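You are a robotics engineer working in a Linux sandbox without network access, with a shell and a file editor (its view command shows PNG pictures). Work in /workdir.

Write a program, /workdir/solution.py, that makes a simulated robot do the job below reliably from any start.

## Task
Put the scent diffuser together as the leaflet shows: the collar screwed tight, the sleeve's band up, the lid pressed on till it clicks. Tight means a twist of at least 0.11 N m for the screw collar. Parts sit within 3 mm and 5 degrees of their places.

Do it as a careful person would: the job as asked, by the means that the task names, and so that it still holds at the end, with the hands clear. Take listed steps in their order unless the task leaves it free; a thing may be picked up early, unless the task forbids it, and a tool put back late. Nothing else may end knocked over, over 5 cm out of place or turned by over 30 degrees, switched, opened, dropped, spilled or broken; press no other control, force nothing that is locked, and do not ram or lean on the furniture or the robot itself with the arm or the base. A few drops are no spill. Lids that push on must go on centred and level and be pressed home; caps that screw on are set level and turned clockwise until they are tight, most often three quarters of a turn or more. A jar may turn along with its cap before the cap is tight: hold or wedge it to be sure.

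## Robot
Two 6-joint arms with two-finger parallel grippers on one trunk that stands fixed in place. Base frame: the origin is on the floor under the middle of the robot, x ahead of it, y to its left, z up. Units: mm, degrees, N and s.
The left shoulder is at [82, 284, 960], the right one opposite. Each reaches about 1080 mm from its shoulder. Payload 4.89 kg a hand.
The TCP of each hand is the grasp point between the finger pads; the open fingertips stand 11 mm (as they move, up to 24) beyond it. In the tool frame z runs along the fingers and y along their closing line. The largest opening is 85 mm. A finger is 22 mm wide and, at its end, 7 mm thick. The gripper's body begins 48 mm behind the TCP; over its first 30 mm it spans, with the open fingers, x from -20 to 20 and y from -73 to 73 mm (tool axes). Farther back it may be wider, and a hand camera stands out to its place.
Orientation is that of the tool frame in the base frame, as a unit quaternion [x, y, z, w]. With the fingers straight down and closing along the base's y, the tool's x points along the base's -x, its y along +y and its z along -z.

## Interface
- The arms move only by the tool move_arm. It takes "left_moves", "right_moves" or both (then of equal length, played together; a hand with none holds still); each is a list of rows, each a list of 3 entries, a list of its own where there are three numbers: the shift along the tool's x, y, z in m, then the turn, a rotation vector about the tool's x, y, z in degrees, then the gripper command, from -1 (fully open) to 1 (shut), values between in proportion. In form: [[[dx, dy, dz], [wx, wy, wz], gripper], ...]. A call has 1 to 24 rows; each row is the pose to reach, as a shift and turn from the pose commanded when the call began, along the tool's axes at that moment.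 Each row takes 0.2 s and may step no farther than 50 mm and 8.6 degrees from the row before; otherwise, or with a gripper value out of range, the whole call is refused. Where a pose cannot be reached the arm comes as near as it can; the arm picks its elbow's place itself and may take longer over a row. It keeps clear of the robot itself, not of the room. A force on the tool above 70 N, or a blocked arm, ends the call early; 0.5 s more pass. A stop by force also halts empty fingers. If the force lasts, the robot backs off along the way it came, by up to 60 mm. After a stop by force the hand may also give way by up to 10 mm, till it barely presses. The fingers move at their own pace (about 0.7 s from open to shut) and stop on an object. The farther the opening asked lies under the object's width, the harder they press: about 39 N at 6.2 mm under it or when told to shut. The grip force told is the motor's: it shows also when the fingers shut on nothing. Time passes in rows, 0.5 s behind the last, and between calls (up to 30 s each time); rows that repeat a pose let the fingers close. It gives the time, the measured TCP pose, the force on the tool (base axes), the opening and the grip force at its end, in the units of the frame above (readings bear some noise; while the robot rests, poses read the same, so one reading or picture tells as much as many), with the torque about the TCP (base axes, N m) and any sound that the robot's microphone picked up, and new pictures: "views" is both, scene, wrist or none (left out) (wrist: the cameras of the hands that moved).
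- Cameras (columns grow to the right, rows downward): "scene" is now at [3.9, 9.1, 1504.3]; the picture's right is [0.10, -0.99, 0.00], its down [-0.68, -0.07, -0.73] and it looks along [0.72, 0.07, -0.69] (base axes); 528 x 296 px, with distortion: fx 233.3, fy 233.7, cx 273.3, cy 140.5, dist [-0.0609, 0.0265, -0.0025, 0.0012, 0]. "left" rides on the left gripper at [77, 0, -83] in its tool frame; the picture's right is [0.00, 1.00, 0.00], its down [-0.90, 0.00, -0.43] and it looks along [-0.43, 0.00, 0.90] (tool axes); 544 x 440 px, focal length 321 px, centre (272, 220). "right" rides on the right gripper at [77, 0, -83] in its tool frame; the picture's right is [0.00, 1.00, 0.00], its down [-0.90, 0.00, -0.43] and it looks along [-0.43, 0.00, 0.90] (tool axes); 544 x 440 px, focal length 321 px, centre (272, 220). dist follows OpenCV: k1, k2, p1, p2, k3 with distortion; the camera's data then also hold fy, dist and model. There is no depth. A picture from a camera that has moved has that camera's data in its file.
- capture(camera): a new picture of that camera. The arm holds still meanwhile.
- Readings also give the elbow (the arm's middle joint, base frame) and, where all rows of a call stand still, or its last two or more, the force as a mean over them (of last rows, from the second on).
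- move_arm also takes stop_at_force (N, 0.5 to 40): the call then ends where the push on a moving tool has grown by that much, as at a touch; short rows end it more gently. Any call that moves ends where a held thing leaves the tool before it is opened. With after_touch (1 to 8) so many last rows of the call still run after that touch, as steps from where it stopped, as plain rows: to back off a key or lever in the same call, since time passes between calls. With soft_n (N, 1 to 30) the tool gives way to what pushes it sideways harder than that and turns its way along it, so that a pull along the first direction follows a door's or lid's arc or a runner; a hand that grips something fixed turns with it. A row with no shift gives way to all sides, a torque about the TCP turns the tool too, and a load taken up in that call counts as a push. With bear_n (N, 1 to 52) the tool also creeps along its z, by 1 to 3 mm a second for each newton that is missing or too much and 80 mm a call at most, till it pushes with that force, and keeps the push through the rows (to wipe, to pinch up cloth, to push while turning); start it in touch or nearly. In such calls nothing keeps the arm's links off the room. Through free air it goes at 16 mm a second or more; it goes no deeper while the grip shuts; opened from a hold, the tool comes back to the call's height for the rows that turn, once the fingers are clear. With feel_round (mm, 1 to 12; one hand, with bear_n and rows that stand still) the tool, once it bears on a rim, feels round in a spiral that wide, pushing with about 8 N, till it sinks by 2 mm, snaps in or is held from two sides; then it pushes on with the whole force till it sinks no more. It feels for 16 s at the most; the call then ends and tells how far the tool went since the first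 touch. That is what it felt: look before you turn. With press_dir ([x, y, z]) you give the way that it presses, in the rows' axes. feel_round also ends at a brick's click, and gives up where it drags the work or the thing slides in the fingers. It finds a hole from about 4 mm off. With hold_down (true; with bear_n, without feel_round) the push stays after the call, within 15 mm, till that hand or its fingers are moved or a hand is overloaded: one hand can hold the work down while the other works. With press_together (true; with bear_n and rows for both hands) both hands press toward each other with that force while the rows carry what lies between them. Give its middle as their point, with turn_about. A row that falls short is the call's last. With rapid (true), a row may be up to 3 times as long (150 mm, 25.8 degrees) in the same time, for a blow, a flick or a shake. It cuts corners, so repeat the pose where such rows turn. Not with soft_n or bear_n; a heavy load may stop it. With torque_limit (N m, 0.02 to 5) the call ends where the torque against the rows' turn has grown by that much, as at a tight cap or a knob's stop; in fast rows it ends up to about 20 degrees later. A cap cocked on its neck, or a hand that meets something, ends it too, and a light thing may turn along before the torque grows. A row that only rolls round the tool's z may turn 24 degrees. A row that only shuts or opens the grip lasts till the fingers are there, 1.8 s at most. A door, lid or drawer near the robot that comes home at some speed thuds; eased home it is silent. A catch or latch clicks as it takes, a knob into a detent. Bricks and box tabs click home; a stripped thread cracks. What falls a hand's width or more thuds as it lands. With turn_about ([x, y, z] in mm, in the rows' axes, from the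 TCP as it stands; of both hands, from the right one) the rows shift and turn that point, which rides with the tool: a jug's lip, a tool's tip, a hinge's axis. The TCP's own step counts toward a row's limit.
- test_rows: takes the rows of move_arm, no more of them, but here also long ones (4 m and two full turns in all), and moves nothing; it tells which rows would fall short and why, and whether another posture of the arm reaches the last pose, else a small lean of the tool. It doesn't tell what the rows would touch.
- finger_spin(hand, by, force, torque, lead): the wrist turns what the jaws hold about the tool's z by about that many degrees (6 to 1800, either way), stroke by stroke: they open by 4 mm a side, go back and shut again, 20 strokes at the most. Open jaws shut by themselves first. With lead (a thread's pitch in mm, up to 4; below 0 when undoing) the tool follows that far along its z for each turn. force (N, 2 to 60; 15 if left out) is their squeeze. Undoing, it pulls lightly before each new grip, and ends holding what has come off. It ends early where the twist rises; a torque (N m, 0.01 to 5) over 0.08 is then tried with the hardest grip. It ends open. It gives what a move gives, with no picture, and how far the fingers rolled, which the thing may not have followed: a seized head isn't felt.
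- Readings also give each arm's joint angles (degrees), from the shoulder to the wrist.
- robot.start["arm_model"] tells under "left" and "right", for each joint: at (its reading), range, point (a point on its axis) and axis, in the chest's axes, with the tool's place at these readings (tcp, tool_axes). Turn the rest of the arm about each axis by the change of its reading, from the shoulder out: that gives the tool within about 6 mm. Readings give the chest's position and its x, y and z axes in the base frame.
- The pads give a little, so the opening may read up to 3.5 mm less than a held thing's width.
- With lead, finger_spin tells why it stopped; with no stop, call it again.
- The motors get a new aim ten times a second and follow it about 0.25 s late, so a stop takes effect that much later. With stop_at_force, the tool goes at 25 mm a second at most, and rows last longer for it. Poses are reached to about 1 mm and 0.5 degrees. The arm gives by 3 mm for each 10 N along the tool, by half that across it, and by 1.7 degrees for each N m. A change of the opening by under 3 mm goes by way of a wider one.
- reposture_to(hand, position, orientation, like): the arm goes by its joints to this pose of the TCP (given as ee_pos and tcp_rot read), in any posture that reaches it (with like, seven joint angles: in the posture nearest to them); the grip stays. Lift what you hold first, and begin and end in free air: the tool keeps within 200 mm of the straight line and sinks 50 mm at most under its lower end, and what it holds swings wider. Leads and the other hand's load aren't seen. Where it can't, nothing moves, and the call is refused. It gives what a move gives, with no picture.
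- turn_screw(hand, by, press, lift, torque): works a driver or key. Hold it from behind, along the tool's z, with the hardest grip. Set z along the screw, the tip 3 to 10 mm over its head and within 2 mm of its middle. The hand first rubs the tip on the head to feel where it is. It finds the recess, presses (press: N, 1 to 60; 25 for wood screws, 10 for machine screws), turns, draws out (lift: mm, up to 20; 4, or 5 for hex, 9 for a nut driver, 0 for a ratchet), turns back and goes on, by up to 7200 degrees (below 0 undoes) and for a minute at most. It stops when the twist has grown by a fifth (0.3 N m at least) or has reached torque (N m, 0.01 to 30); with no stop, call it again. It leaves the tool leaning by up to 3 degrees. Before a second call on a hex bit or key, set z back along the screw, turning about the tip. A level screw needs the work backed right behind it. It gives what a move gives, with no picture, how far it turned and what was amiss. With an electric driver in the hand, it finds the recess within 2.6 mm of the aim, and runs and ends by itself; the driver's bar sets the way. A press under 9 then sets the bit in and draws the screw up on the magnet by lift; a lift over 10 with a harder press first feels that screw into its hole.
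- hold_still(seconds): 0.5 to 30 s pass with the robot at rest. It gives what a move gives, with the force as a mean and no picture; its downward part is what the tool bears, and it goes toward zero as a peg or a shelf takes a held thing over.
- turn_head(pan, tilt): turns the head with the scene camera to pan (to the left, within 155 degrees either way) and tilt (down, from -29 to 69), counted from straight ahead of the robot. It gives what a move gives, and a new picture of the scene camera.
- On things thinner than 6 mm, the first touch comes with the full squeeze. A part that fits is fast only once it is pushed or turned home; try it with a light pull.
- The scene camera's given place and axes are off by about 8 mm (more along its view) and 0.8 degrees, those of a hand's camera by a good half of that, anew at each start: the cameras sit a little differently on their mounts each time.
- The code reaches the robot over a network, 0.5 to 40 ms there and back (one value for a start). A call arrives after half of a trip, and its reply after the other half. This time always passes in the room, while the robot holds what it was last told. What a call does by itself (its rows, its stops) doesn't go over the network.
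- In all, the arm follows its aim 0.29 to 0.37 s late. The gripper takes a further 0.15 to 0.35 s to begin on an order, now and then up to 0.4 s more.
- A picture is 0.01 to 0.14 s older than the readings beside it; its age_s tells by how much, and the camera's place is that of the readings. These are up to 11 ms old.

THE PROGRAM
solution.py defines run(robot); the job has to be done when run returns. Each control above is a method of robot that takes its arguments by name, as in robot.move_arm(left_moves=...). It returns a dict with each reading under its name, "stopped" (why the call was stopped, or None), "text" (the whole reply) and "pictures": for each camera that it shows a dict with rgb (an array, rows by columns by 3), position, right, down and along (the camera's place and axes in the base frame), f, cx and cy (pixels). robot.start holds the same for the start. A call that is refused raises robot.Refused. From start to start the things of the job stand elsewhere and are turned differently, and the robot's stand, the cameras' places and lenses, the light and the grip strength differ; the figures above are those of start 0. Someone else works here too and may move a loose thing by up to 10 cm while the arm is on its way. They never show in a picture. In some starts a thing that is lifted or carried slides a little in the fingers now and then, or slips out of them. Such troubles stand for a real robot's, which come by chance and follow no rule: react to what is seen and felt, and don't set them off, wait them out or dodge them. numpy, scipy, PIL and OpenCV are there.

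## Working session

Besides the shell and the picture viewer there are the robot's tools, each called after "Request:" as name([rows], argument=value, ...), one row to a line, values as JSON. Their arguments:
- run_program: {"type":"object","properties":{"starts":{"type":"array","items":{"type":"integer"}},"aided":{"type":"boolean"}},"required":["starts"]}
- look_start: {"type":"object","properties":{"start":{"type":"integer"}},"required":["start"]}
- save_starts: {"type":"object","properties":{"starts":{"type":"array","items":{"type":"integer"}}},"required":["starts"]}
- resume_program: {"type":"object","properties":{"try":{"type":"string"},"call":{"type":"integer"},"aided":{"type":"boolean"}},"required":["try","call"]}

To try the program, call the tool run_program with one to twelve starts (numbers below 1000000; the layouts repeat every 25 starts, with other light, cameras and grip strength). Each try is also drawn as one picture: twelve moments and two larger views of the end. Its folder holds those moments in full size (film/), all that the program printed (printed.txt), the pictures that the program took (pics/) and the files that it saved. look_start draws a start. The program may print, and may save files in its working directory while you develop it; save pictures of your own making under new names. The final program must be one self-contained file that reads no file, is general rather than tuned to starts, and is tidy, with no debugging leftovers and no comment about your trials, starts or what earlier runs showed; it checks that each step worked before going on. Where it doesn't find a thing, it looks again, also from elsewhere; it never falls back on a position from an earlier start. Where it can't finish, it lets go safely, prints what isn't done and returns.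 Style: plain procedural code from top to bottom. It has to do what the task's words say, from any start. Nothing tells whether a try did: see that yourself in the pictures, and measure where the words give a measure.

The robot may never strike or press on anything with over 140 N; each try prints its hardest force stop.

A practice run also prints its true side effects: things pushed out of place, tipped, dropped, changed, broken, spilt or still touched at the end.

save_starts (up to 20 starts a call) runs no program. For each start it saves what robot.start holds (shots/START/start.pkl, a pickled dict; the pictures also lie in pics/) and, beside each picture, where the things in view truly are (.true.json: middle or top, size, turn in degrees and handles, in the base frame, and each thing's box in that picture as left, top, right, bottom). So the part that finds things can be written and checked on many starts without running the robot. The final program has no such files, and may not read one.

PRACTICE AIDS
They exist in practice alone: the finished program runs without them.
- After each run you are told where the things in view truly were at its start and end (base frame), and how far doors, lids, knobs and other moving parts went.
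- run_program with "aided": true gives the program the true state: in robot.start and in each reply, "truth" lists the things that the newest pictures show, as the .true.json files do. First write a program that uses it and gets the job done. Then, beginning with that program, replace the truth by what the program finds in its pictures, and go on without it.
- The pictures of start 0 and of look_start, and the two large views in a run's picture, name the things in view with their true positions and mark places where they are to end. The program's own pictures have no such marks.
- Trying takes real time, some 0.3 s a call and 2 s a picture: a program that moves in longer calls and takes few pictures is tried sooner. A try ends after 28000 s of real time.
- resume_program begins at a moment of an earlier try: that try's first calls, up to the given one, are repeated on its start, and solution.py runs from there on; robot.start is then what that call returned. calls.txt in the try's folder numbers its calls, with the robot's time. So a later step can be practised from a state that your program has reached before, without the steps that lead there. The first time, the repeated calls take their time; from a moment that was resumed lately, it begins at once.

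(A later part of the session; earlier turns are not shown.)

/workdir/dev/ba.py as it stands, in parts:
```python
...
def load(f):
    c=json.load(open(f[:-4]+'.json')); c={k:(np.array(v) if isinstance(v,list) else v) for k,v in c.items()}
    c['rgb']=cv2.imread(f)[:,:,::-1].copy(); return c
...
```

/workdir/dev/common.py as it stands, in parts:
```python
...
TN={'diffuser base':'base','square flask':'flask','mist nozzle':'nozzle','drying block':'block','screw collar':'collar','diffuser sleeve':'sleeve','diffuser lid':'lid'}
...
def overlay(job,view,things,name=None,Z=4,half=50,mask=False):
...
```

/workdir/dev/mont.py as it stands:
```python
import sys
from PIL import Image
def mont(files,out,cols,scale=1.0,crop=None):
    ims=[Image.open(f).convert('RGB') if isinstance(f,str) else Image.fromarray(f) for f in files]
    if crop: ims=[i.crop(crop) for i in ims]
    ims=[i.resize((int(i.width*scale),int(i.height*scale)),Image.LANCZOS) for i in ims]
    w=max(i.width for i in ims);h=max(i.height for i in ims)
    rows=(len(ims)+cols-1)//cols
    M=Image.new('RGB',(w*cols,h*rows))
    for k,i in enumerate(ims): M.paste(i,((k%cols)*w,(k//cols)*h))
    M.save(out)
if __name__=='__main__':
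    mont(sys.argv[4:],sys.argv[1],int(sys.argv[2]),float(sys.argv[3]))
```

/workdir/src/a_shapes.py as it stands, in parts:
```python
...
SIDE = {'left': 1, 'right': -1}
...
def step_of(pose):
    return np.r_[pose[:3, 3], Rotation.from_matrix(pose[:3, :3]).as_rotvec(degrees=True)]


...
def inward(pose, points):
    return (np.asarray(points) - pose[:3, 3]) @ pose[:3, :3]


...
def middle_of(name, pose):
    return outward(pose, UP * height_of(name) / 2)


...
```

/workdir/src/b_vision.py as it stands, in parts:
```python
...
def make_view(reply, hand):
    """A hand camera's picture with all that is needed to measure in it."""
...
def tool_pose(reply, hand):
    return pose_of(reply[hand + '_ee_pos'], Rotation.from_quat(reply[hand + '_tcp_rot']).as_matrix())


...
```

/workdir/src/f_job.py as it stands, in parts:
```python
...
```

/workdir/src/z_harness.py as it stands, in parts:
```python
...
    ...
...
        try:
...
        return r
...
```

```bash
        if np.linalg.norm((here(job, hand) - pose)[:2, 3]) > 0.4 or abs((here(job, hand) - pose)[:3, :3]).max() > 0.008:
            glide(job, hand, pose)


def feel_to(job, hand, end, pace, force=4):
    """A slow straight move that ends at a touch. Tells whether there was one."""
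    start = job.aim[hand]
    count = int(np.linalg.norm((end - start)[:3, 3]) / pace) + 1
    poses, _ = between(hand, start, end, np.arange(1, count + 1) / count)
    return any(play(job, hand, poses[first:first + 24], stop_at_force=force)['stopped']
               for first in range(0, count, 24))


def set_fingers(job, hand, gap):
    play(job, hand, [job.aim[hand]] * 4, gap)
    return job.reply[hand + '_finger_gap']


def downward(job, hand):
    """The way down in the tool's axes."""
    return (-job.aim[hand][2, :3]).tolist()


def snapshot(job, hand):
    return make_view(play(job, hand, [job.aim[hand]], views='wrist'), hand)


def park(job, hand):
    travel(job, hand, pose_of([430, 430 * SIDE[hand], job.table + 380], DOWN), 85)


def use(job, hand):
    """Clears the other arm away so that this one can work."""
    other, = set(SIDE) - {hand}
    if job.active != hand:
        park(job, other)
    job.active = hand
E
cat > src/e_look.py <<'E'


# ---------------------------------------------------------------- looking

TABLE_GUESS = 740
# Where a hand goes for an overview, counted from the spot surveyed: ahead, outward, up, heading, tilt.
OVERVIEW = [(-190, 190, 310, -60, 0), (-230, 60, 310, 0, 28), (-170, 90, 300, 5, -15), (-60, 110, 290, -25, 10),
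            (-120, 40, 290, 55, 0)]


def survey(job, hand, spot):
    """Pictures of the table around a spot, from several sides."""
    use(job, hand)
    views = []
    for ahead, out, up, heading, tilt in OVERVIEW:
        pose = pose_of([spot[0] + ahead, spot[1] + out * SIDE[hand], job.table + up], hand_axes(heading * SIDE[hand], tilt))
        while not reachable(hand, pose) and pose[0, 3] > 350:
            pose = shifted(pose, [-15, 0, 0])
        if reachable(hand, pose):
            travel(job, hand, pose, 85)
            views.append(snapshot(job, hand))
    return views


def close_views(job, hand, point, sweep, count):
    """Pictures of a point from nearby, from headings that are spread over the sweep where the arm allows."""
    use(job, hand)
    middle = bearing(point - [60, 286 * SIDE[hand], 0])
    choices = np.array(list(product(middle + np.arange(-120, 121, 10), (0, 10, 20, 30, 40), (190, 220, 260, 310))))
    poses = np.array([pose_of(point - distance * hand_axes(heading, tilt + CAMERA_SLANT)[:, 2]
                              - hand_axes(heading, tilt) @ CAMERA_PLACE, hand_axes(heading, tilt))
                      for heading, tilt, distance in choices])
    cost = effort(job, hand, poses, 85, back=0) + choices[:, 2] / 5
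    room, height, _ = clearances(job, poses, load_balls(job, hand), without(job.things, job.held))
    cost[(room < 20) | (height < 110) | (poses[:, 2, 3] < point[2] + 50)] = np.inf
    if np.isinf(cost).all():
        raise Setback('the camera cannot get near enough')
    wanted = middle + np.linspace(-sweep / 2, sweep / 2, count)
    if abs(wrapped(wanted[0] - bearing(-here(job, hand)[:, 0]))) > abs(wrapped(wanted[-1] - bearing(-here(job, hand)[:, 0]))):
        wanted = wanted[::-1]
    views = []
    for heading in wanted:
        travel(job, hand, poses[np.argmin(cost + abs(choices[:, 0] - heading))], None if job.held else 85)
        views.append(snapshot(job, hand))
    return views


def get_bearings(job):
    """Surveys the table with both hands, finds the things and calibrates both cameras."""
    head = job.robot.start['pictures']['scene']
    job.spot = head['position'] + np.multiply(head['along'], (job.table - head['position'][2]) / head['along'][2])
    job.corner = job.spot[:2] - CELL * CELLS / 2
    views = {}
    for hand in SIDE:
        views[hand] = survey(job, hand, job.spot)
        calibrate(job, hand, views[hand])
        job.tint[hand] = table_tint(views[hand])
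    both = views['left'] + views['right']
    for name in ('base', 'block', 'sleeve', 'flask', 'collar', 'lid', 'nozzle'):
        pose = search(job, both, name, [0])
        if pose is not None:
            job.things[name] = pose
    if 'base' not in job.things:
        raise Setback('the base was not found')
    job.table = job.things['base'][2, 3]
    map_table(job, both)
    for hand in ('right', 'left'):
        nearest = min(job.things, key=lambda name: np.linalg.norm(job.things[name][:2, 3] - [60, 420 * SIDE[hand]]))
        between_them = (middle_of('base', job.things['base']) * 2 + middle_of(nearest, job.things[nearest])) / 3
        views[hand] += close_views(job, hand, between_them, 180, 4)
        calibrate_on_parts(job, hand, views[hand], job.things)
        job.level[hand] = np.median([pose[2, 3] for name, pose in job.things.items() if name != 'nozzle'])
    job.table = np.mean(list(job.level.values()))


def seat_of(job, name, heights=SEAT):
    return shifted(job.things['base'], UP * heights[name])


def place_base(job, pose):
    """Notes where the base is, and with it all that is mounted on it."""
    change = pose @ np.linalg.inv(job.things['base'])
    for name in ['base'] + job.mounted:
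        job.things[name] = change @ job.things[name]


def measure(job, views, name, play_mm=4.5):
    """A resting thing's pose as these views show it near its known place, or None if it is not there."""
    pose, others = job.things[name], without(job.things, name)
    pose = fit_resting(job, views, name, pose, others, play_mm)
    return pose if support(job, views, name, pose, others) > SURE else None


def seek(job, name):
    """Finds a thing that is not where it was, looking again from further places as long as it does not show."""
    last = job.things[name][:3, 3] if name in job.things else job.spot
    first = job.active
    second, = set(SIDE) - {first}
    spots = [(first, last), (second, last), (second, job.spot + [0, 200 * SIDE[second], 0]),
             (first, job.spot + [0, 200 * SIDE[first], 0])]
    job.things.pop(name, None)
    for hand, spot in spots:
        views = survey(job, hand, spot)
        pose = search(job, views, name, LEANS[name])
        if pose is not None:
            job.things[name] = pose
            return
    raise Setback(f'the {name} was not found')


def inspect(job, hand):
    """Measures the base from nearby with this hand's camera and gives the pictures."""
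    for _ in range(3):
        top = max(job.things[name][2, 3] + height_of(name) for name in ['base'] + job.mounted)
        views = close_views(job, hand, np.r_[job.things['base'][:2, 3], (job.table + top) / 2 + 10], 80, 2)
        pose = measure(job, views, 'base', 7.5)
        if pose is not None:
            place_base(job, pose)
            job.measured_by = hand
            return views
        old = job.things['base']
        seek(job, 'base')
        pose, job.things['base'] = job.things['base'], old
        place_base(job, pose)
    raise Setback('the base cannot be measured')
E
cat > src/f_job.py <<'E'


# ---------------------------------------------------------------- picking and placing

HOVER = 70  # how far back along its fingers the hand stops for a last look


def open_gap(name):
    return WIDTH[name] + 20


def grasp_at(job, name, pose, heading, tilt):
    """The tool pose that holds a part with the fingers as low on it as its seat allows."""
    axes = hand_axes(heading, tilt)
    along = -axes[:, 2] @ pose[:3, 2]
    height = FINGER_FLOOR[name] + 8 * abs(along) + 11 * np.sqrt(max(1 - along ** 2, 0))
    point = outward(pose, UP * (height if along > -0.1 else min(height, height_of(name) - height)))
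    point[2] = max(point[2], job.table + 2.5 + 8 * abs(axes[2, 2]) + 11 * abs(axes[2, 0]))
    return pose_of(point - axes[:, 2] * (fingertip(WIDTH[name]) - 8), axes)


def grasp_headings(name, pose):
    if 8 < lean(pose) < 172:
        return bearing(pose[:, 2]) + np.array([0, 180])
    return bearing(pose[:, 0]) + np.arange(0, 360, 90 if name == 'flask' else 15)


def goals_for(name, seat):
    """All poses of a part that are as good as this one."""
    return np.array([seat @ pose_of(rotation=turn('z', angle)) for angle in range(0, 360, 90 if name == 'flask' else 15)])


def entry_height(job, name):
    """How far over its seat a part just clears what is already mounted."""
    return max(HOME.get(other, 0) + height_of(other) for other in ['base'] + job.mounted) - SEAT[name]


def placing_effort(job, hand, name, places, rise):
    cost = effort(job, hand, places, WIDTH[name] + 14, touched=[name, 'base'] + job.mounted)
    return np.where(reachable(hand, shifted(places, UP * rise)), cost, np.inf)


def plan_transfer(job, name, pose, goals, rise):
    """The best hand, grasp and placing pose that take a part from a pose to one of the goals, or None."""
    options = []
    angles = list(product(grasp_headings(name, pose), range(-70, 46, 5)))
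    picks = np.array([grasp_at(job, name, pose, *pair) for pair in angles])
    for hand in SIDE:
        costs = effort(job, hand, picks, open_gap(name), touched=[name]) + 6 * (hand != job.active)
        costs[~reachable(hand, shifted(picks, UP * (rise + 20)))] = np.inf
        for k in np.argsort(costs)[:np.isfinite(costs).sum()]:
            if options and costs[k] > min(option[0] for option in options) + 10:
                break
            places = goals @ np.linalg.inv(pose) @ picks[k]
            swing = abs(wrapped(arm_strain(hand, places)[1] - arm_strain(hand, picks[k])[1], 720))
            totals = costs[k] + placing_effort(job, hand, name, places, rise) + swing / 15
            totals[places[:, 2, 2] > -0.15] = np.inf
            if np.isfinite(totals).any():
                options.append((totals.min(), hand, angles[k], goals[totals.argmin()]))
    return min(options, key=lambda option: option[0])[1:] if options else None


def pick_up(job, hand, name, heading, tilt):
    """Takes hold of a part after a last look at it."""
    planned = job.things[name]
    grasp = grasp_at(job, name, planned, heading, tilt)
    travel(job, hand, shifted(grasp, -HOVER * grasp[:3, 2]), open_gap(name))
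    pose = measure(job, [snapshot(job, hand)], name, 6)
    if pose is None:
        job.doubtful.add(name)
        raise Setback(f'the {name} is not where it was')
    job.things[name] = pose
    if name == 'flask' or 8 < lean(pose) < 172:
        heading = min(grasp_headings(name, pose), key=lambda other: abs(wrapped(other - heading)))
    grasp = grasp_at(job, name, pose, heading, tilt)
    job.doubtful.add(name)
    if feel_to(job, hand, shifted(grasp, -6 * grasp[:3, 2]), 4.5) or feel_to(job, hand, grasp, 2):
        if np.linalg.norm((here(job, hand) - grasp)[:3, 3]) > 3:
            raise Setback(f'the hand met something on its way to the {name}')
    align(job, hand, grasp)
    if abs(set_fingers(job, hand, 0) - WIDTH[name]) > 3:
        raise Setback(f'the fingers did not close on the {name} as they should')
    job.held, job.grasp = name, centred(name, np.linalg.inv(here(job, hand)) @ pose)
    del job.things[name]


def centred(name, grasp):
    """A part's pose in the tool frame once the fingers have squared it up between them."""
    z = unit(grasp[:3, 2] * [1, 0, 1])
    y = np.array([0.0, 1.0, 0.0])
    squared = pose_of(grasp[:3, 3] * [1, 0, 1], np.c_[np.cross(y, z), y, z])
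    return squared


def in_hand(job, view, grasp, slack):
    """The held part's pose in the tool frame as the picture shows it, and how well that fits."""
    axes, pose = view.tool[:3, :3], view.tool @ grasp
    shifts, turns = np.arange(-slack, slack + 0.1, 1), np.arange(-slack, slack + 0.1, 2) * 1.5
    for _ in range(2):
        pose = best_nudge(job, [view], job.held, pose, {}, [shifts, [0], shifts, [0], turns, [0]], axes)
    pose = refine(job, [view], job.held, pose, {}, [3, 0.3, 3, 0.5, 3, 0], axes)
    return np.linalg.inv(view.tool) @ pose, support(job, [view], job.held, pose, {})


def carry(job, hand, goal, rise):
    """Brings the held part to a little above its goal and gives a picture from there."""
    places = goals_for(job.held, goal) @ np.linalg.inv(job.grasp)
    swing = abs(arm_strain(hand, places)[1] - arm_strain(hand, here(job, hand))[1])
    costs = placing_effort(job, hand, job.held, places, rise) + swing / 15
    if np.isinf(costs).all():
        raise Setback(f'the {job.held} cannot be brought to its place')
    travel(job, hand, shifted(places[costs.argmin()], UP * rise))
    return snapshot(job, hand)


def placing_pose(job, hand, goal):
    """The tool pose nearest to the present one that puts the held part at its goal."""
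    now = here(job, hand) @ job.grasp
    angle = bearing(now[:, 0]) - bearing(goal[:, 0])
    angle -= wrapped(angle, 90) if job.held == 'flask' else 0
    return goal @ pose_of(rotation=turn('z', angle)) @ np.linalg.inv(job.grasp)


def insert(job, hand, name):
    """Lowers the held part into its seat, feeling for the way in where it comes down on a rim."""
    seat = seat_of(job, name)
    if name in ('nozzle', 'collar'):
        seat[:2, 3] = outward(job.things['flask'], UP * height_of('flask'))[:2]
    place = placing_pose(job, hand, seat)
    align(job, hand, shifted(place, UP * (here(job, hand) - place)[2, 3]))
    mouth = shifted(place, UP * (MOUTH[name] + 3))
    if not feel_to(job, hand, mouth, 3):
        align(job, hand, mouth)
        if MOUTH[name] < 25 or not feel_to(job, hand, shifted(place, UP * 8), 2.5):
            feel_to(job, hand, shifted(place, UP * -5), 1.3)
    for _ in range(2):
        if (here(job, hand) - place)[2, 3] > 2.5:
            play(job, hand, [job.aim[hand]] * 3, bear_n=8, feel_round=3, press_dir=downward(job, hand))
    if (here(job, hand) - place)[2, 3] > 2.5:
        raise Setback(f'the {name} does not go in')


def let_go(job, hand):
    """Opens the fingers and draws the hand back along them."""
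    if job.held:
        job.things[job.held] = here(job, hand) @ job.grasp
    gap = min(job.reply[hand + '_finger_gap'] + 14, 85)
    job.held = None
    set_fingers(job, hand, gap)
    glide(job, hand, shifted(job.aim[hand], -HOVER * job.aim[hand][:3, 2]), pace=20)


def check_seat(job, hand, name, heights):
    """Looks whether a part sits centred, level and at its height."""
    views = inspect(job, hand)
    seat, others = seat_of(job, name, heights), without(job.things, name)
    near = np.arange(-3, 3.1, 1)
    pose = best_nudge(job, views, name, seat, others, [near, near, np.arange(-3, 9, 1), [0], [0], [0]])
    pose = refine(job, views, name, pose, others, [2, 2, 2, 1, 1, 2])
    job.things[name] = pose
    miss = middle_of(name, pose) - middle_of(name, seat)
    return support(job, views, name, pose, others) > SURE and np.hypot(*miss[:2]) < 2.5 and abs(miss[2]) < 2 and lean(pose) < 4


def mount(job, name):
    """Takes a part from wherever it is and sets it on its seat."""
    if name in job.doubtful or name not in job.things:
        seek(job, name)
        job.doubtful.discard(name)
    rise = entry_height(job, name) + 14
    plan = plan_transfer(job, name, job.things[name], goals_for(name, seat_of(job, name)), rise)
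    if plan is None:
        raise Setback(f'no hand can bring the {name} to its place')
    hand, (heading, tilt), _ = plan
    use(job, hand)
    if job.measured_by != hand:
        inspect(job, hand)
    pick_up(job, hand, name, heading, tilt)
    before = snapshot(job, hand)
    view = carry(job, hand, seat_of(job, name), rise)
    insert(job, hand, name)
    let_go(job, hand)
    job.mounted.append(name)
    if not check_seat(job, hand, name, SEAT):
        job.mounted.pop()
        raise Setback(f'the {name} does not sit as it should')
    job.doubtful.discard(name)


# ---------------------------------------------------------------- screwing and pressing

TIGHT = 0.16  # N m


def plan_strokes(job):
    """The hand, tilt, first heading and sweep that turn the collar best."""
    headings = np.arange(360, -360, -10)
    best = None
    for hand, tilt in product(SIDE, range(0, 41, 4)):
        poses = np.array([grasp_at(job, 'collar', job.things['collar'], heading, tilt) for heading in headings])
        free = np.isfinite(effort(job, hand, poses, 42, touched=job.mounted, back=45))
        for first in np.flatnonzero(free[:36]):
            sweep = 10 * (np.argmin(np.r_[free[first:first + 19], False]) - 1)
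            cost = 2 * tilt - sweep / 4 + abs(arm_strain(hand, poses[first + sweep // 20])[1]) / 20 + 5 * (hand != job.active)
            if sweep >= 40 and (best is None or cost < best[0]):
                best = cost, hand, tilt, headings[first], sweep
    if best is None:
        raise Setback('no hand can turn the collar')
    return best[1:]


def twist(job, hand):
    """The mean clockwise twist that the hand gives, in N m."""
    return np.mean([job.robot.hold_still(seconds=0.5)[hand + '_wrist_torque'][2] for _ in range(5)])


def turn_collar(job, hand, sweep, rate, torque):
    """Turns the hand clockwise about the collar, pressing down so that the base stays put."""
    start = job.aim[hand]
    poses = [spun('collar', job.things['collar'], -angle) @ np.linalg.inv(job.things['collar']) @ start
             for angle in np.linspace(0, sweep, int(np.ceil(sweep / rate)) + 1)[1:]]
    return play(job, hand, poses, bear_n=8, press_dir=downward(job, hand), torque_limit=torque)['stopped']


def tighten(job):
    """Screws the collar down stroke by stroke till it bears the twist that counts as tight."""
    hand, tilt, heading, sweep = plan_strokes(job)
    if job.measured_by != hand:
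        inspect(job, hand)
    collar = job.things['collar'] = pose_of(job.things['collar'][:3, 3])
    grasp = grasp_at(job, 'collar', collar, heading, tilt)
    travel(job, hand, shifted(grasp, -45 * grasp[:3, 2]), 42)
    if feel_to(job, hand, grasp, 4):
        raise Setback('the hand met something on its way to the collar')
    for turned in range(0, 1800, sweep):
        align(job, hand, grasp)
        if abs(set_fingers(job, hand, 0) - WIDTH['collar']) > 3:
            raise Setback('the fingers did not close on the collar as they should')
        if turn_collar(job, hand, sweep - 15, 8, 0.11):
            turn_collar(job, hand, 15, 1, TIGHT + 0.03)
            if twist(job, hand) > TIGHT - 0.02:
                break
        grasp[2, 3] = max(here(job, hand)[2, 3], grasp[2, 3] - 2.5)
        set_fingers(job, hand, 42)
        glide(job, hand, grasp)
    else:
        raise Setback('the collar does not get tight')
    let_go(job, hand)
    if not check_seat(job, hand, 'collar', HOME):
        raise Setback('the collar is not screwed right down')


def press_lid(job):
    """Presses on the lid's knob with the shut fingertips till the lid clicks."""
    hand = job.active
    knob = outward(job.things['lid'], UP * height_of('lid'))
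    poses = np.array([pose_of(knob - hand_axes(heading, tilt) @ [11 * np.sign(tilt), 0, fingertip(0)], hand_axes(heading, tilt))
                      for heading, tilt in product(range(-180, 180, 15), range(0, 46, 5))])
    costs = effort(job, hand, poses, 0, touched=['lid'], back=30) + np.where(reachable(hand, shifted(poses, UP * 20)), 0, np.inf)
    touch = poses[costs.argmin()]
    travel(job, hand, shifted(touch, UP * 20), 0)
    set_fingers(job, hand, 0)
    align(job, hand, shifted(touch, UP * 20))
    feel_to(job, hand, shifted(touch, UP * -6), 1.5)
    for force in (22, 35):
        if 'snap' not in job.sounds:
            play(job, hand, [job.aim[hand]] * 8, bear_n=force, press_dir=downward(job, hand))
    glide(job, hand, shifted(touch, UP * 20), pace=15)
    if 'snap' not in job.sounds or not check_seat(job, hand, 'lid', HOME):
        raise Setback('the lid has not clicked home')


# ---------------------------------------------------------------- the job

def recover(job):
    """Gets the working hand free and empty after a setback."""
    hand = job.active
    job.held = None
    set_fingers(job, hand, min(job.reply[hand + '_finger_gap'] + 14, 85))
    glide(job, hand, shifted(job.aim[hand], -HOVER * job.aim[hand][:3, 2]), pace=20)


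def attempt(job, tries, step, *arguments):
    for _ in range(tries):
        try:
            step(job, *arguments)
            return True
        except Setback as setback:
            print('Setback:', setback)
            recover(job)
    return False


def run(robot):
    job = SimpleNamespace(
        robot=robot, reply=robot.start, aim={hand: tool_pose(robot.start, hand) for hand in SIDE},
        gap={hand: 85 for hand in SIDE}, active=None, held=None, grasp=None, sounds='',
        mount={hand: np.eye(4) for hand in SIDE}, mount_weight={}, tint={}, level={}, measured_by=None,
        table=TABLE_GUESS, corner=np.zeros(2), room=np.zeros((CELLS, CELLS)), things={}, mounted=[], doubtful=set())
    steps = [('find the parts', get_bearings), ('flask', mount, 'flask'), ('nozzle', mount, 'nozzle'),
             ('collar', mount, 'collar'), ('tighten', tighten), ('sleeve', mount, 'sleeve'), ('lid', mount, 'lid'),
             ('press', press_lid)]
    for k, (_, *step) in enumerate(steps):
        if not attempt(job, 3, *step):
            print('Not done:', ', '.join(words for words, *_ in steps[k:]))
            break
    park(job, job.active)
E
cat > src/z_harness.py <<'E'


# ================================================================ DEV HARNESS
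import pickle as _pk, time as _tm, traceback as _tb, builtins as _bi
np.set_printoptions(precision=2, suppress=True, linewidth=200)
_L = SimpleNamespace(calls=[], notes=[], job=None, f=None, truth={})
_TN = {'diffuser base': 'base', 'square flask': 'flask', 'mist nozzle': 'nozzle', 'drying block': 'block', 'screw collar': 'collar', 'diffuser sleeve': 'sleeve', 'diffuser lid': 'lid'}
def _say(*a):
    _L.f.write('%3d %5.0f ' % (len(_L.calls), _L.clock) + ' '.join(str(x) for x in a) + '\n'); _L.f.flush()
def print(*a):
    _say('PRINT', *a); _bi.print(len(_L.calls), *a)
class _Robot:
    def __init__(s, r): s.r, s.start, s.Refused = r, r.start, r.Refused
    def __getattr__(s, n):
        def call(**k):
            r = getattr(s.r, n)(**k)
            q = {a: b for a, b in r.items() if a not in ('pictures', 'arm_model')}
            q['pictures'] = {c: {a: b for a, b in p.items() if a != 'rgb'} for c, p in (r.get('pictures') or {}).items()}
            j = _L.job
            st = j and dict(things={a: b.copy() for a, b in j.things.items()}, mount=dict(j.mount), held=j.held, grasp=j.grasp, tint=dict(j.tint), table=j.table, corner=j.corner, mounted=list(j.mounted))
            _L.calls.append((n, k, q, st)); _L.clock = r.get('clock', _L.clock)
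            for t in r.get('truth') or []:
                if t['name'] in _TN: _L.truth[_TN[t['name']]] = t
            h = 'left' if 'left_moves' in k else 'right'
            if n == 'move_arm' and (r['stopped'] or r.get('heard') or 'bear_n' in k):
                _say('   call', h, r[h + '_ee_pos'], 'F', r[h + '_force'], 'T', r[h + '_wrist_torque'], 'gap', r[h + '_finger_gap'], r.get('heard') or '', (r['stopped'] or '')[25:110], {a: b for a, b in k.items() if a in ('bear_n', 'feel_round')} or '')
            return r
        return call
def _err(name, pose):
    t = _L.truth.get(name)
    if t is None or pose is None: return None
    return '%s lean %.1f/%s' % ((middle_of(name, pose) - t['centre']).round(1), lean(pose), t['tilt']) + (' yaw %.1f' % wrapped(bearing(pose[:, 0]) - t['yaw'], 90) if name in ('base', 'flask', 'block') else '')
def _wrap(name, after):
    f = globals()[name]
    def g(*a, **k):
        if isinstance(a[0], SimpleNamespace): _L.job = a[0]
        t0 = _tm.process_time(); r = f(*a, **k)
        try:
            m = after(r, *a)
            if m is not None: _say(name, m, '(%.0fs)' % (_tm.process_time() - t0) if _tm.process_time() - t0 > 2 else '')
        except Exception as e: _say(name, 'note failed', repr(e))
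        return r
    globals()[name] = g
_wrap('use', lambda r, j, h: None)
_wrap('search', lambda r, j, v, n, t: '%s %s %s' % (n, _err(n, r), r is not None and '%.2f' % support(j, v, n, r, j.things)))
_wrap('measure', lambda r, j, v, n, *p: '%s %s %.2f' % (n, _err(n, r), support(j, v, n, j.things[n] if r is None else r, j.things)))
_wrap('calibrate_on_parts', lambda r, j, h, v, t: '%s %s ' % (h, step_of(j.mount[h])) + ' '.join('%s%s' % (n[:2], (middle_of(n, p) - _L.truth[n]['centre']).round(1)) for n, p in t.items() if n in _L.truth))
_wrap('plan_transfer', lambda r, j, n, *a: '%s %s' % (n, r and (r[0], np.round(r[1]))))
_wrap('plan_strokes', lambda r, j: r)
_wrap('twist', lambda r, j, h: '%.3f' % r)
_wrap('pick_up', lambda r, j, h, n, *a: '%s %s gap %s' % (n, _err(n, here(j, h) @ j.grasp), j.reply[h + '_finger_gap']))
_wrap('carry', lambda r, j, h, *a: '%s %s gap %s' % (j.held, _err(j.held, here(j, h) @ j.grasp), j.reply[h + '_finger_gap']))
_wrap('insert', lambda r, j, h, n: '%s off seat %s' % (n, ((here(j, h) @ j.grasp) - seat_of(j, n))[:3, 3]))
_wrap('check_seat', lambda r, j, h, n, H: '%s %s off %s truth %s' % (n, r, middle_of(n, j.things[n]) - middle_of(n, seat_of(j, n, H)), _err(n, j.things[n])))
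_run = run
def run(robot):
    _L.f, _L.clock = open('log.txt', 'w'), 0
    try: _run(_Robot(robot))
    except Exception: _say(_tb.format_exc()); _bi.print(_tb.format_exc()[-600:])
    _say('END cpu %.0f' % _tm.process_time())
    _pk.dump((_L.calls, _L.job.room), open('calls.pkl', 'wb'))
E
cat > dev/build.sh <<'E'
cd /workdir; if [ "$1" = final ]; then cat src/[a-y]_*.py > solution.py; else cat src/[a-z]_*.py > solution.py; fi; python3 -m pyflakes solution.py 2>/dev/null; python3 -c "import ast;ast.parse(open('solution.py').read())"; wc -l solution.py
E
sh dev/build.sh; df -h /workdir | tail -1
cat > dev/d8.py <<'E'
exec(open('dev/common.py').read())
import json
# offline check of the planner on the truth of all layouts
for S in range(25):
    T={}
    for f in glob.glob(f'shots/{S}/pics/*.true.json'):
        t=json.load(open(f));truth_of({'truth':t if isinstance(t,list) else t['things']},T)
    if 'base' not in T: print(S,'no base');continue
    job=SimpleNamespace(things=T,mounted=[],table=740,corner=np.zeros(2),room=np.full((CELLS,CELLS),99.),active='left',held=None)
    out=[];t0=time.time()
    for n in ORDER:
        if n in T:
            p=plan_transfer(job,n,T[n],goals_for(n,seat_of(job,n)),entry_height(job,n)+14)
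            out.append('%s %s'%(n[:2],p and '%s%4d%4d'%(p[0][0],wrapped(p[1][0]),p[1][1])))
            if p: job.active=p[0]
        else: out.append(n[:2]+' ?        ')
        T[n]=seat_of(job,n);job.mounted.append(n)
        if n=='collar': out.append(str([x if isinstance(x,str) else int(x) for x in plan_strokes(job)]))
    print(S,' | '.join(out),round(time.time()-t0))
E
python3 dev/d8.py
```

```text
1204 solution.py
/dev/vda        252G  2.0G   80G   3% /
0 fl l -20   5 | no ?         | co l -10  10 | ['left', 12, 40, 130] | sl l -27  10 | li l -26  10 2
1 fl r -22   0 | no ?         | co r  32   0 | ['right', 0, 110, 180] | sl r   6   5 | li r  15   5 1
2 fl l -42   0 | no r  23  15 | co r  34   0 | ['right', 0, 110, 180] | sl r  14   0 | li r  33   0 1
3 fl l -22   5 | no l -21  20 | co l  -3   0 | ['left', 0, 80, 180] | sl l -22   0 | li r  18  20 1
4 fl l  20   0 | no l -18  20 | co l -10   0 | ['left', 0, 60, 180] | sl r  22   0 | li l  -8   0 1
5 fl r  -4   0 | no r  14  10 | co r  23  10 | ['right', 0, 100, 180] | sl r  29   0 | li r -29   0 2
6 fl l   5   0 | no l -11  25 | co l -24   0 | ['left', 0, 80, 180] | sl l -29  15 | li l -18   0 1
7 fl r  71   0 | no ?         | co r  32   5 | ['right', 0, 100, 180] | sl r  15   0 | li r  27   0 2
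8 fl l   5   0 | no r  21  10 | co r  32   0 | ['right', 0, 100, 180] | sl r  12   0 | li r  32   0 1
9 fl r -11   0 | no ?         | co r   3   0 | ['right', 0, 120, 180] | sl r  16   0 | li r  10   0 1
10 fl l -10   0 | no r  18   0 | co r  36   0 | ['right', 0, 100, 180] | sl r  11   0 | li r -24   0 2
11 fl l -63   0 | no r  20  10 | co r  28   0 | ['right', 0, 110, 180] | sl r  10   0 | li r  26   0 1
12 fl l -76   0 | no r  24   0 | co r  25   0 | ['right', 0, 100, 180] | sl r   1   0 | li r  24   0 1
13 fl l  17   0 | no l -19   0 | co l -19   0 | ['left', 0, 60, 180] | sl l -31   0 | li l -32   0 1
14 fl r -14   0 | no ?         | co r  25   0 | ['right', 0, 110, 180] | sl r   9  15 | li r   8   0 1
15 fl r  14  25 | no l -17   0 | co l -17   0 | ['left', 0, 60, 180] | sl r  10   0 | li l -29   0 1
16 fl r  42   0 | no r  13   0 | co r  16   0 | ['right', 0, 100, 180] | sl r   6   0 | li r  30   0 3
17 fl r  37   0 | no ?         | co l -13   0 | ['left', 0, 60, 180] | sl r   9  25 | li r  22   0 1
18 fl l -31   0 | no l -19  30 | co r   1   5 | ['right', 0, 110, 180] | sl r  15   5 | li l   1   5 1
19 fl r  25   0 | no r  18   5 | co r  14   0 | ['right', 0, 110, 180] | sl r  33   0 | li r   1   0 1
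20 fl r -13   0 | no ?         | co r  39  15 | ['right', 0, 100, 180] | sl r   2   5 | li r  21   5 2
21 fl l -31   0 | no l -16   5 | co r  -6   5 | ['right', 0, 110, 180] | sl r   8   0 | li r  16   0 1
22 fl r  36   0 | no r  10  15 | co r 128   0 | ['right', 0, 110, 180] | sl r  29   0 | li r   7   0 1
23 fl r  47   0 | no ?         | co r  24   0 | ['right', 0, 100, 180] | sl r   3   0 | li l -35   0 1
24 fl l  -1   0 | no r  13   5 | co r  20   0 | ['right', 0, 110, 180] | sl r  25   0 | li r  31   0 1
```

Request:
run_program(starts=[2], aided=true)

```text
start 2: the program ran to its end; ended at 370 s after 151 calls; force stops 0; side effects: none; picture: runs/013_start2/film.png
truly, at the start (base frame, mm): diffuser base middle [784.0, -31.0, 759.0], turned -48.0 degrees; square flask middle [692.0, -83.0, 773.0], turned 138.0 degrees; mist nozzle middle [930.0, -39.0, 782.0], turned 113.0 degrees; diffuser sleeve middle [805.0, -156.0, 787.0], turned 44.0 degrees; screw collar middle [617.0, 30.0, 747.0], turned 49.0 degrees; diffuser lid middle [686.0, 68.0, 754.0], turned -57.0 degrees; face cloth middle [619.0, -424.0, 853.0], its own corners [[622.0, -246.0, 853.0], [447.0, -414.0, 854.0], [616.0, -593.0, 853.0], [790.0, -424.0, 854.0]], 100% lying open; small spray bottle trigger middle [825.0, -541.0, 1030.0], turned to -0.0 degrees (shut 0.0, open 20.0); small spray bottle middle [803.0, -563.0, 962.0], turned -135.0 degrees; drying block middle [930.0, -39.0, 765.0], turned -157.0 degrees; leaflet middle [1046.0, -183.0, 873.0], turned -135.0 degrees
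truly, at the end (base frame, mm): diffuser base middle [776.0, -37.0, 759.0], turned -49.0 degrees; square flask middle [785.0, -30.0, 787.0], turned 131.0 degrees; diffuser sleeve middle [805.0, -156.0, 787.0], turned 44.0 degrees; screw collar middle [617.0, 30.0, 747.0], turned 49.0 degrees; diffuser lid middle [686.0, 68.0, 754.0], turned -57.0 degrees; face cloth middle [619.0, -424.0, 853.0], its own corners [[622.0, -246.0, 853.0], [447.0, -414.0, 854.0], [616.0, -593.0, 853.0], [790.0, -424.0, 854.0]], 100% lying open; small spray bottle trigger middle [825.0, -541.0, 1030.0], turned to -0.0 degrees (shut 0.0, open 20.0); small spray bottle middle [803.0, -563.0, 962.0], turned -135.0 degrees
truly, parts that move: small spray bottle trigger turns from 0 (shut) to 20 (open) degrees: -0 at the start, -0 to -0 on the way, -0 at the end
69 Setback: the flask does not go in
115 Setback: the flask was not found
148 Setback: no hand can bring the flask to its place
150 Not done: flask, nozzle, collar, tighten, sleeve, lid, press
```

```bash
cd /workdir; cat runs/013_start2/log.txt
```

```text
 24    50 search base [ 0.5  0.1 -0.8] lean 0.0/0 yaw -0.5 0.82 (4s)
 24    50 search block [ 0.6 -0.1 -0.6] lean 0.0/0 yaw 0.1 0.72 (2s)
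 24    50 search sleeve [-0.1  0.8  0.6] lean 0.0/0 0.85 
 24    50 search flask [0.4 0.1 0.2] lean 0.0/0 yaw 0.4 0.81 
 24    50 search collar [ 1.   0.3 -0.2] lean 0.0/0 0.93 
 24    50 search lid [ 0.5 -0.5 -0.4] lean 0.0/0 0.79 
 24    50 search nozzle [0.4 0.1 0.1] lean 0.0/0 0.80 
 32    78 calibrate_on_parts right [ 5.35 -2.19  8.19  0.04  0.16 -0.18] ba[ 1.   0.4 -1.1] bl[ 1.6  0.3 -0.8] sl[0.7 0.7 0.1] fl[ 1.   0.3 -0.5] co[1.  0.6 0. ] li[ 0.8 -0.1 -0.2] no[ 1.7  0.3 -0.2] 
 42   103 calibrate_on_parts left [ 2.44  3.98  0.23  0.47  0.42 -0.09] ba[-0.   0.6 -0.2] bl[0.3 0.5 0.2] sl[-0.4  0.9  1.1] fl[0.2 0.4 0.3] co[-0.   0.6  0.9] li[-0.4 -0.   0.6] no[0.3 0.5 0.4] 
 42   103 plan_transfer flask ('right', array([48.,  0.])) 
 49   122 measure base [ 0.9  0.2 -0.9] lean 0.0/0 yaw -0.3 0.83 
 51   125 measure flask [ 1.6  0.7 -0.9] lean 0.0/0 yaw 0.2 0.84 
 58   137 pick_up flask [ 1.1  1.2 -0.9] lean 0.1/0 yaw 0.2 gap 31.9 
 62   143 carry flask [ 6.9  4.9 12.6] lean 0.1/1 yaw -0.1 gap 31.9 
 67   149    call right [784.6, -30.5, 838.7] F [0.4, 0.6, 0.3] T [0.02, -0.01, -0.04] gap 31.9  and): the force on the tool changed by as much as was asked; the commanded pose now l 
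 68   166    call right [785.2, -29.6, 835.9] F [6.2, 2.1, 7.1] T [0.09, -0.2, 0.01] gap 31.9   {'bear_n': 8, 'feel_round': 3}
 69   183    call right [785.0, -28.9, 832.2] F [-0.2, -1.4, 8.3] T [-0.1, 0.23, -0.11] gap 31.9   {'bear_n': 8, 'feel_round': 3}
 69   183 PRINT Setback: the flask does not go in
 82   210 search flask None False 
 93   236 search flask None False 
103   258 search flask None False (2s)
115   285 search flask None False 
115   285 PRINT Setback: the flask was not found
127   311 search flask None False 
138   337 search flask None False 
148   360 search flask [503.9  11.4 -16.5] lean 0.0/53 yaw 32.1 0.58 (3s)
148   360 plan_transfer flask None 
148   360 PRINT Setback: no hand can bring the flask to its place
150   367 PRINT Not done: flask, nozzle, collar, tighten, sleeve, lid, press
151   370 END cpu 33
```

View /workdir/runs/013_start2/film.png

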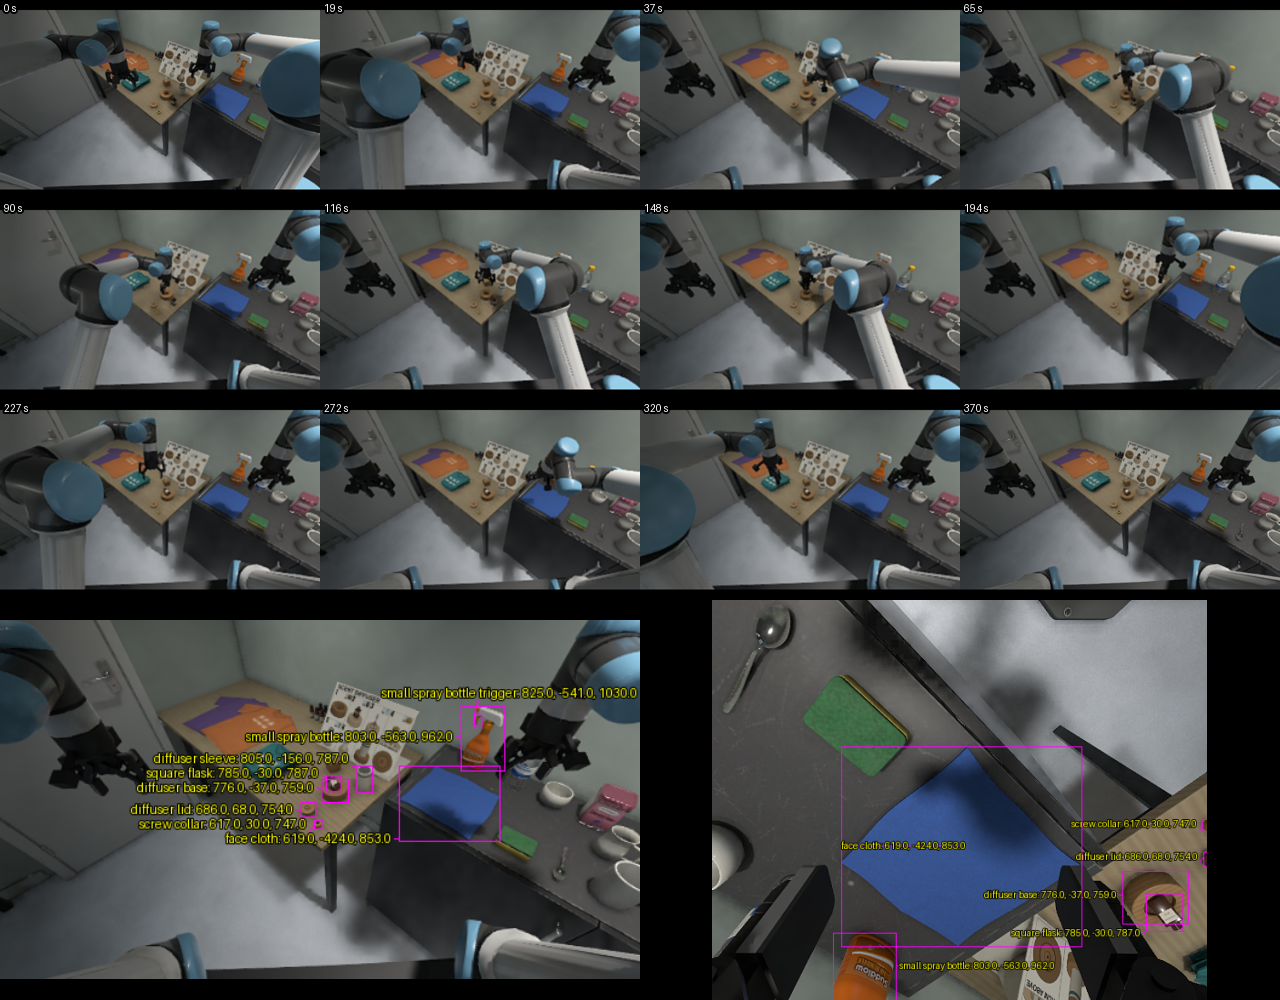

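```bash
cd /workdir; cat >> dev/common.py <<'E'
import json,os
def load_run(run):
    run=glob.glob(f'/workdir/runs/{run}*')[0];calls,room=pickle.load(open(run+'/calls.pkl','rb'));idx={}
    for f in glob.glob(run+'/pics/*.json'):
        if 'true' not in f: idx.setdefault(tuple(json.load(open(f))['position']),[]).append(f[:-5]+'.png')
    views={};used={}
    for i,(n,k,r,st) in enumerate(calls,1):
        for h,p in r['pictures'].items():
            if h in SIDE:
                key=tuple(np.round(p['position'],1).tolist());fs=sorted(idx[key],key=lambda f:int(os.path.basename(f).split('_')[0]));u=used[key]=used.get(key,-1)+1
                views[i]=(fs[min(u,len(fs)-1)],h)
    def view(i):
        f,h=views[i];r=calls[i-1][2];return make_view({**r,'pictures':{h:{**r['pictures'][h],'rgb':np.array(Image.open(f).convert('RGB'))}}},h)
    def job(i): return SimpleNamespace(**calls[i-1][3],room=room,reply=calls[i-1][2])
    return SimpleNamespace(calls=calls,views=views,view=view,job=job,dir=run)
def tr_of(r,name):
    for t in r.get('truth') or []:
        if TN.get(t['name'])==name: return t
def held_log(R):
    for i,(n,k,r,st) in enumerate(R.calls,1):
        if st and st['held'] and n=='move_arm':
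            h='left' if 'left_moves' in k else 'right';t=tr_of(r,st['held']);T=tool_pose(r,h)
            yield i,h,st['held'],r,t,(inward(T,t['centre'])-middle_of(st['held'],st['grasp']) if t else None)
E
cat > dev/d9.py <<'E'
exec(open('dev/common.py').read())
R=load_run('013')
for i,h,n,r,t,d in held_log(R): print(i,r['clock'],r[h+'_ee_pos'],d,t and t['tilt'],r[h+'_finger_gap'],r[h+'_finger_force'],i in R.views)
print(R.calls[66][2]['stopped']); print(R.calls[67][2]['text'][-600:])
ims=[]
for i in (59,62):
    j=R.job(i);v=R.view(i);g,s=in_hand(j,v,j.grasp,10);print(middle_of('flask',g)-middle_of('flask',j.grasp),step_of(g@np.linalg.inv(j.grasp))[3:],s)
    ims.append(overlay(j,v,{'flask':v.tool@g,'base':j.things['base']},Z=1.5,mask=True))
mont(ims,'dev/m.png',2)
E
python3 dev/d9.py
```

```text
59 137.7 [694.0, -83.0, 794.4] [ 1.65  0.06 -0.9 ] 0 31.9 36.6 True
60 139.8 [694.1, -82.2, 846.1] [ 1.57  0.26 -1.2 ] 0 31.9 36.7 False
61 142.3 [784.6, -29.9, 845.9] [ 8.56  0.64 12.59] 1 31.9 36.9 False
62 143.3 [784.7, -30.2, 845.9] [ 8.44  0.93 12.59] 1 31.9 36.7 True
63 144.4 [784.9, -31.4, 845.8] [ 8.46  1.13 12.49] 1 31.9 36.6 False
64 145.5 [784.9, -31.4, 845.7] [ 8.46  1.13 12.39] 1 31.9 36.8 False
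65 146.6 [784.9, -31.4, 845.5] [ 8.45  1.22 13.19] 1 31.9 36.7 False
66 147.7 [784.7, -30.0, 845.4] [ 8.57  0.78 13.09] 1 31.9 36.2 False
67 149.2 [784.6, -30.5, 838.7] [ 8.83  0.35 13.39] 1 31.9 37.0 False
68 166.5 [785.2, -29.6, 835.9] [10.23  0.48 11.48] 6 31.9 37.1 False
69 183.4 [785.0, -28.9, 832.2] [12.21 -0.03  9.93] 13 31.9 36.8 False
stopped in row 5 (right hand): the force on the tool changed by as much as was asked; the commanded pose now lies on the row's line, as far along as the tool got
360.4]
right_ee_pos: [785.2, -29.6, 835.9]
right_tcp_rot: [-0.367, 0.93, -0.001, 0.007]
right_force: [6.2, 2.1, 7.1]
right_mean force: [1.81, 0.12, 7.02]
right_wrist_torque: [0.09, -0.2, 0.01]
right_finger_gap: 31.9
right_finger_force: 37.1
right_joint angles: [19.0, 53.5, 0.0, 56.9, 111.2, 90.1, -24.1]
right_elbow: [382.6, -302.2, 1213.1]
right joints allow a turn about the tool's z of: [200.0, -150.0]
the right tool went since the first touch: [0.4, 0.8, -2.5]
chest position: [0.1, 0.1, 959.8]
chest axes: [[1.0, 0.0, 0.0], [0.0, 1.0, -0.0001], [0.0, 0.0001, 1.0]]
head pan, tilt: [-2.5, 43.6]
[ 0.05 -0.16 -0.1 ] [ 0.05 -0.27  0.  ] 0.6615308498801727
[ 6.68  0.02 13.96] [-0.51 -0.68 -0.  ] 0.7642739921316478
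```

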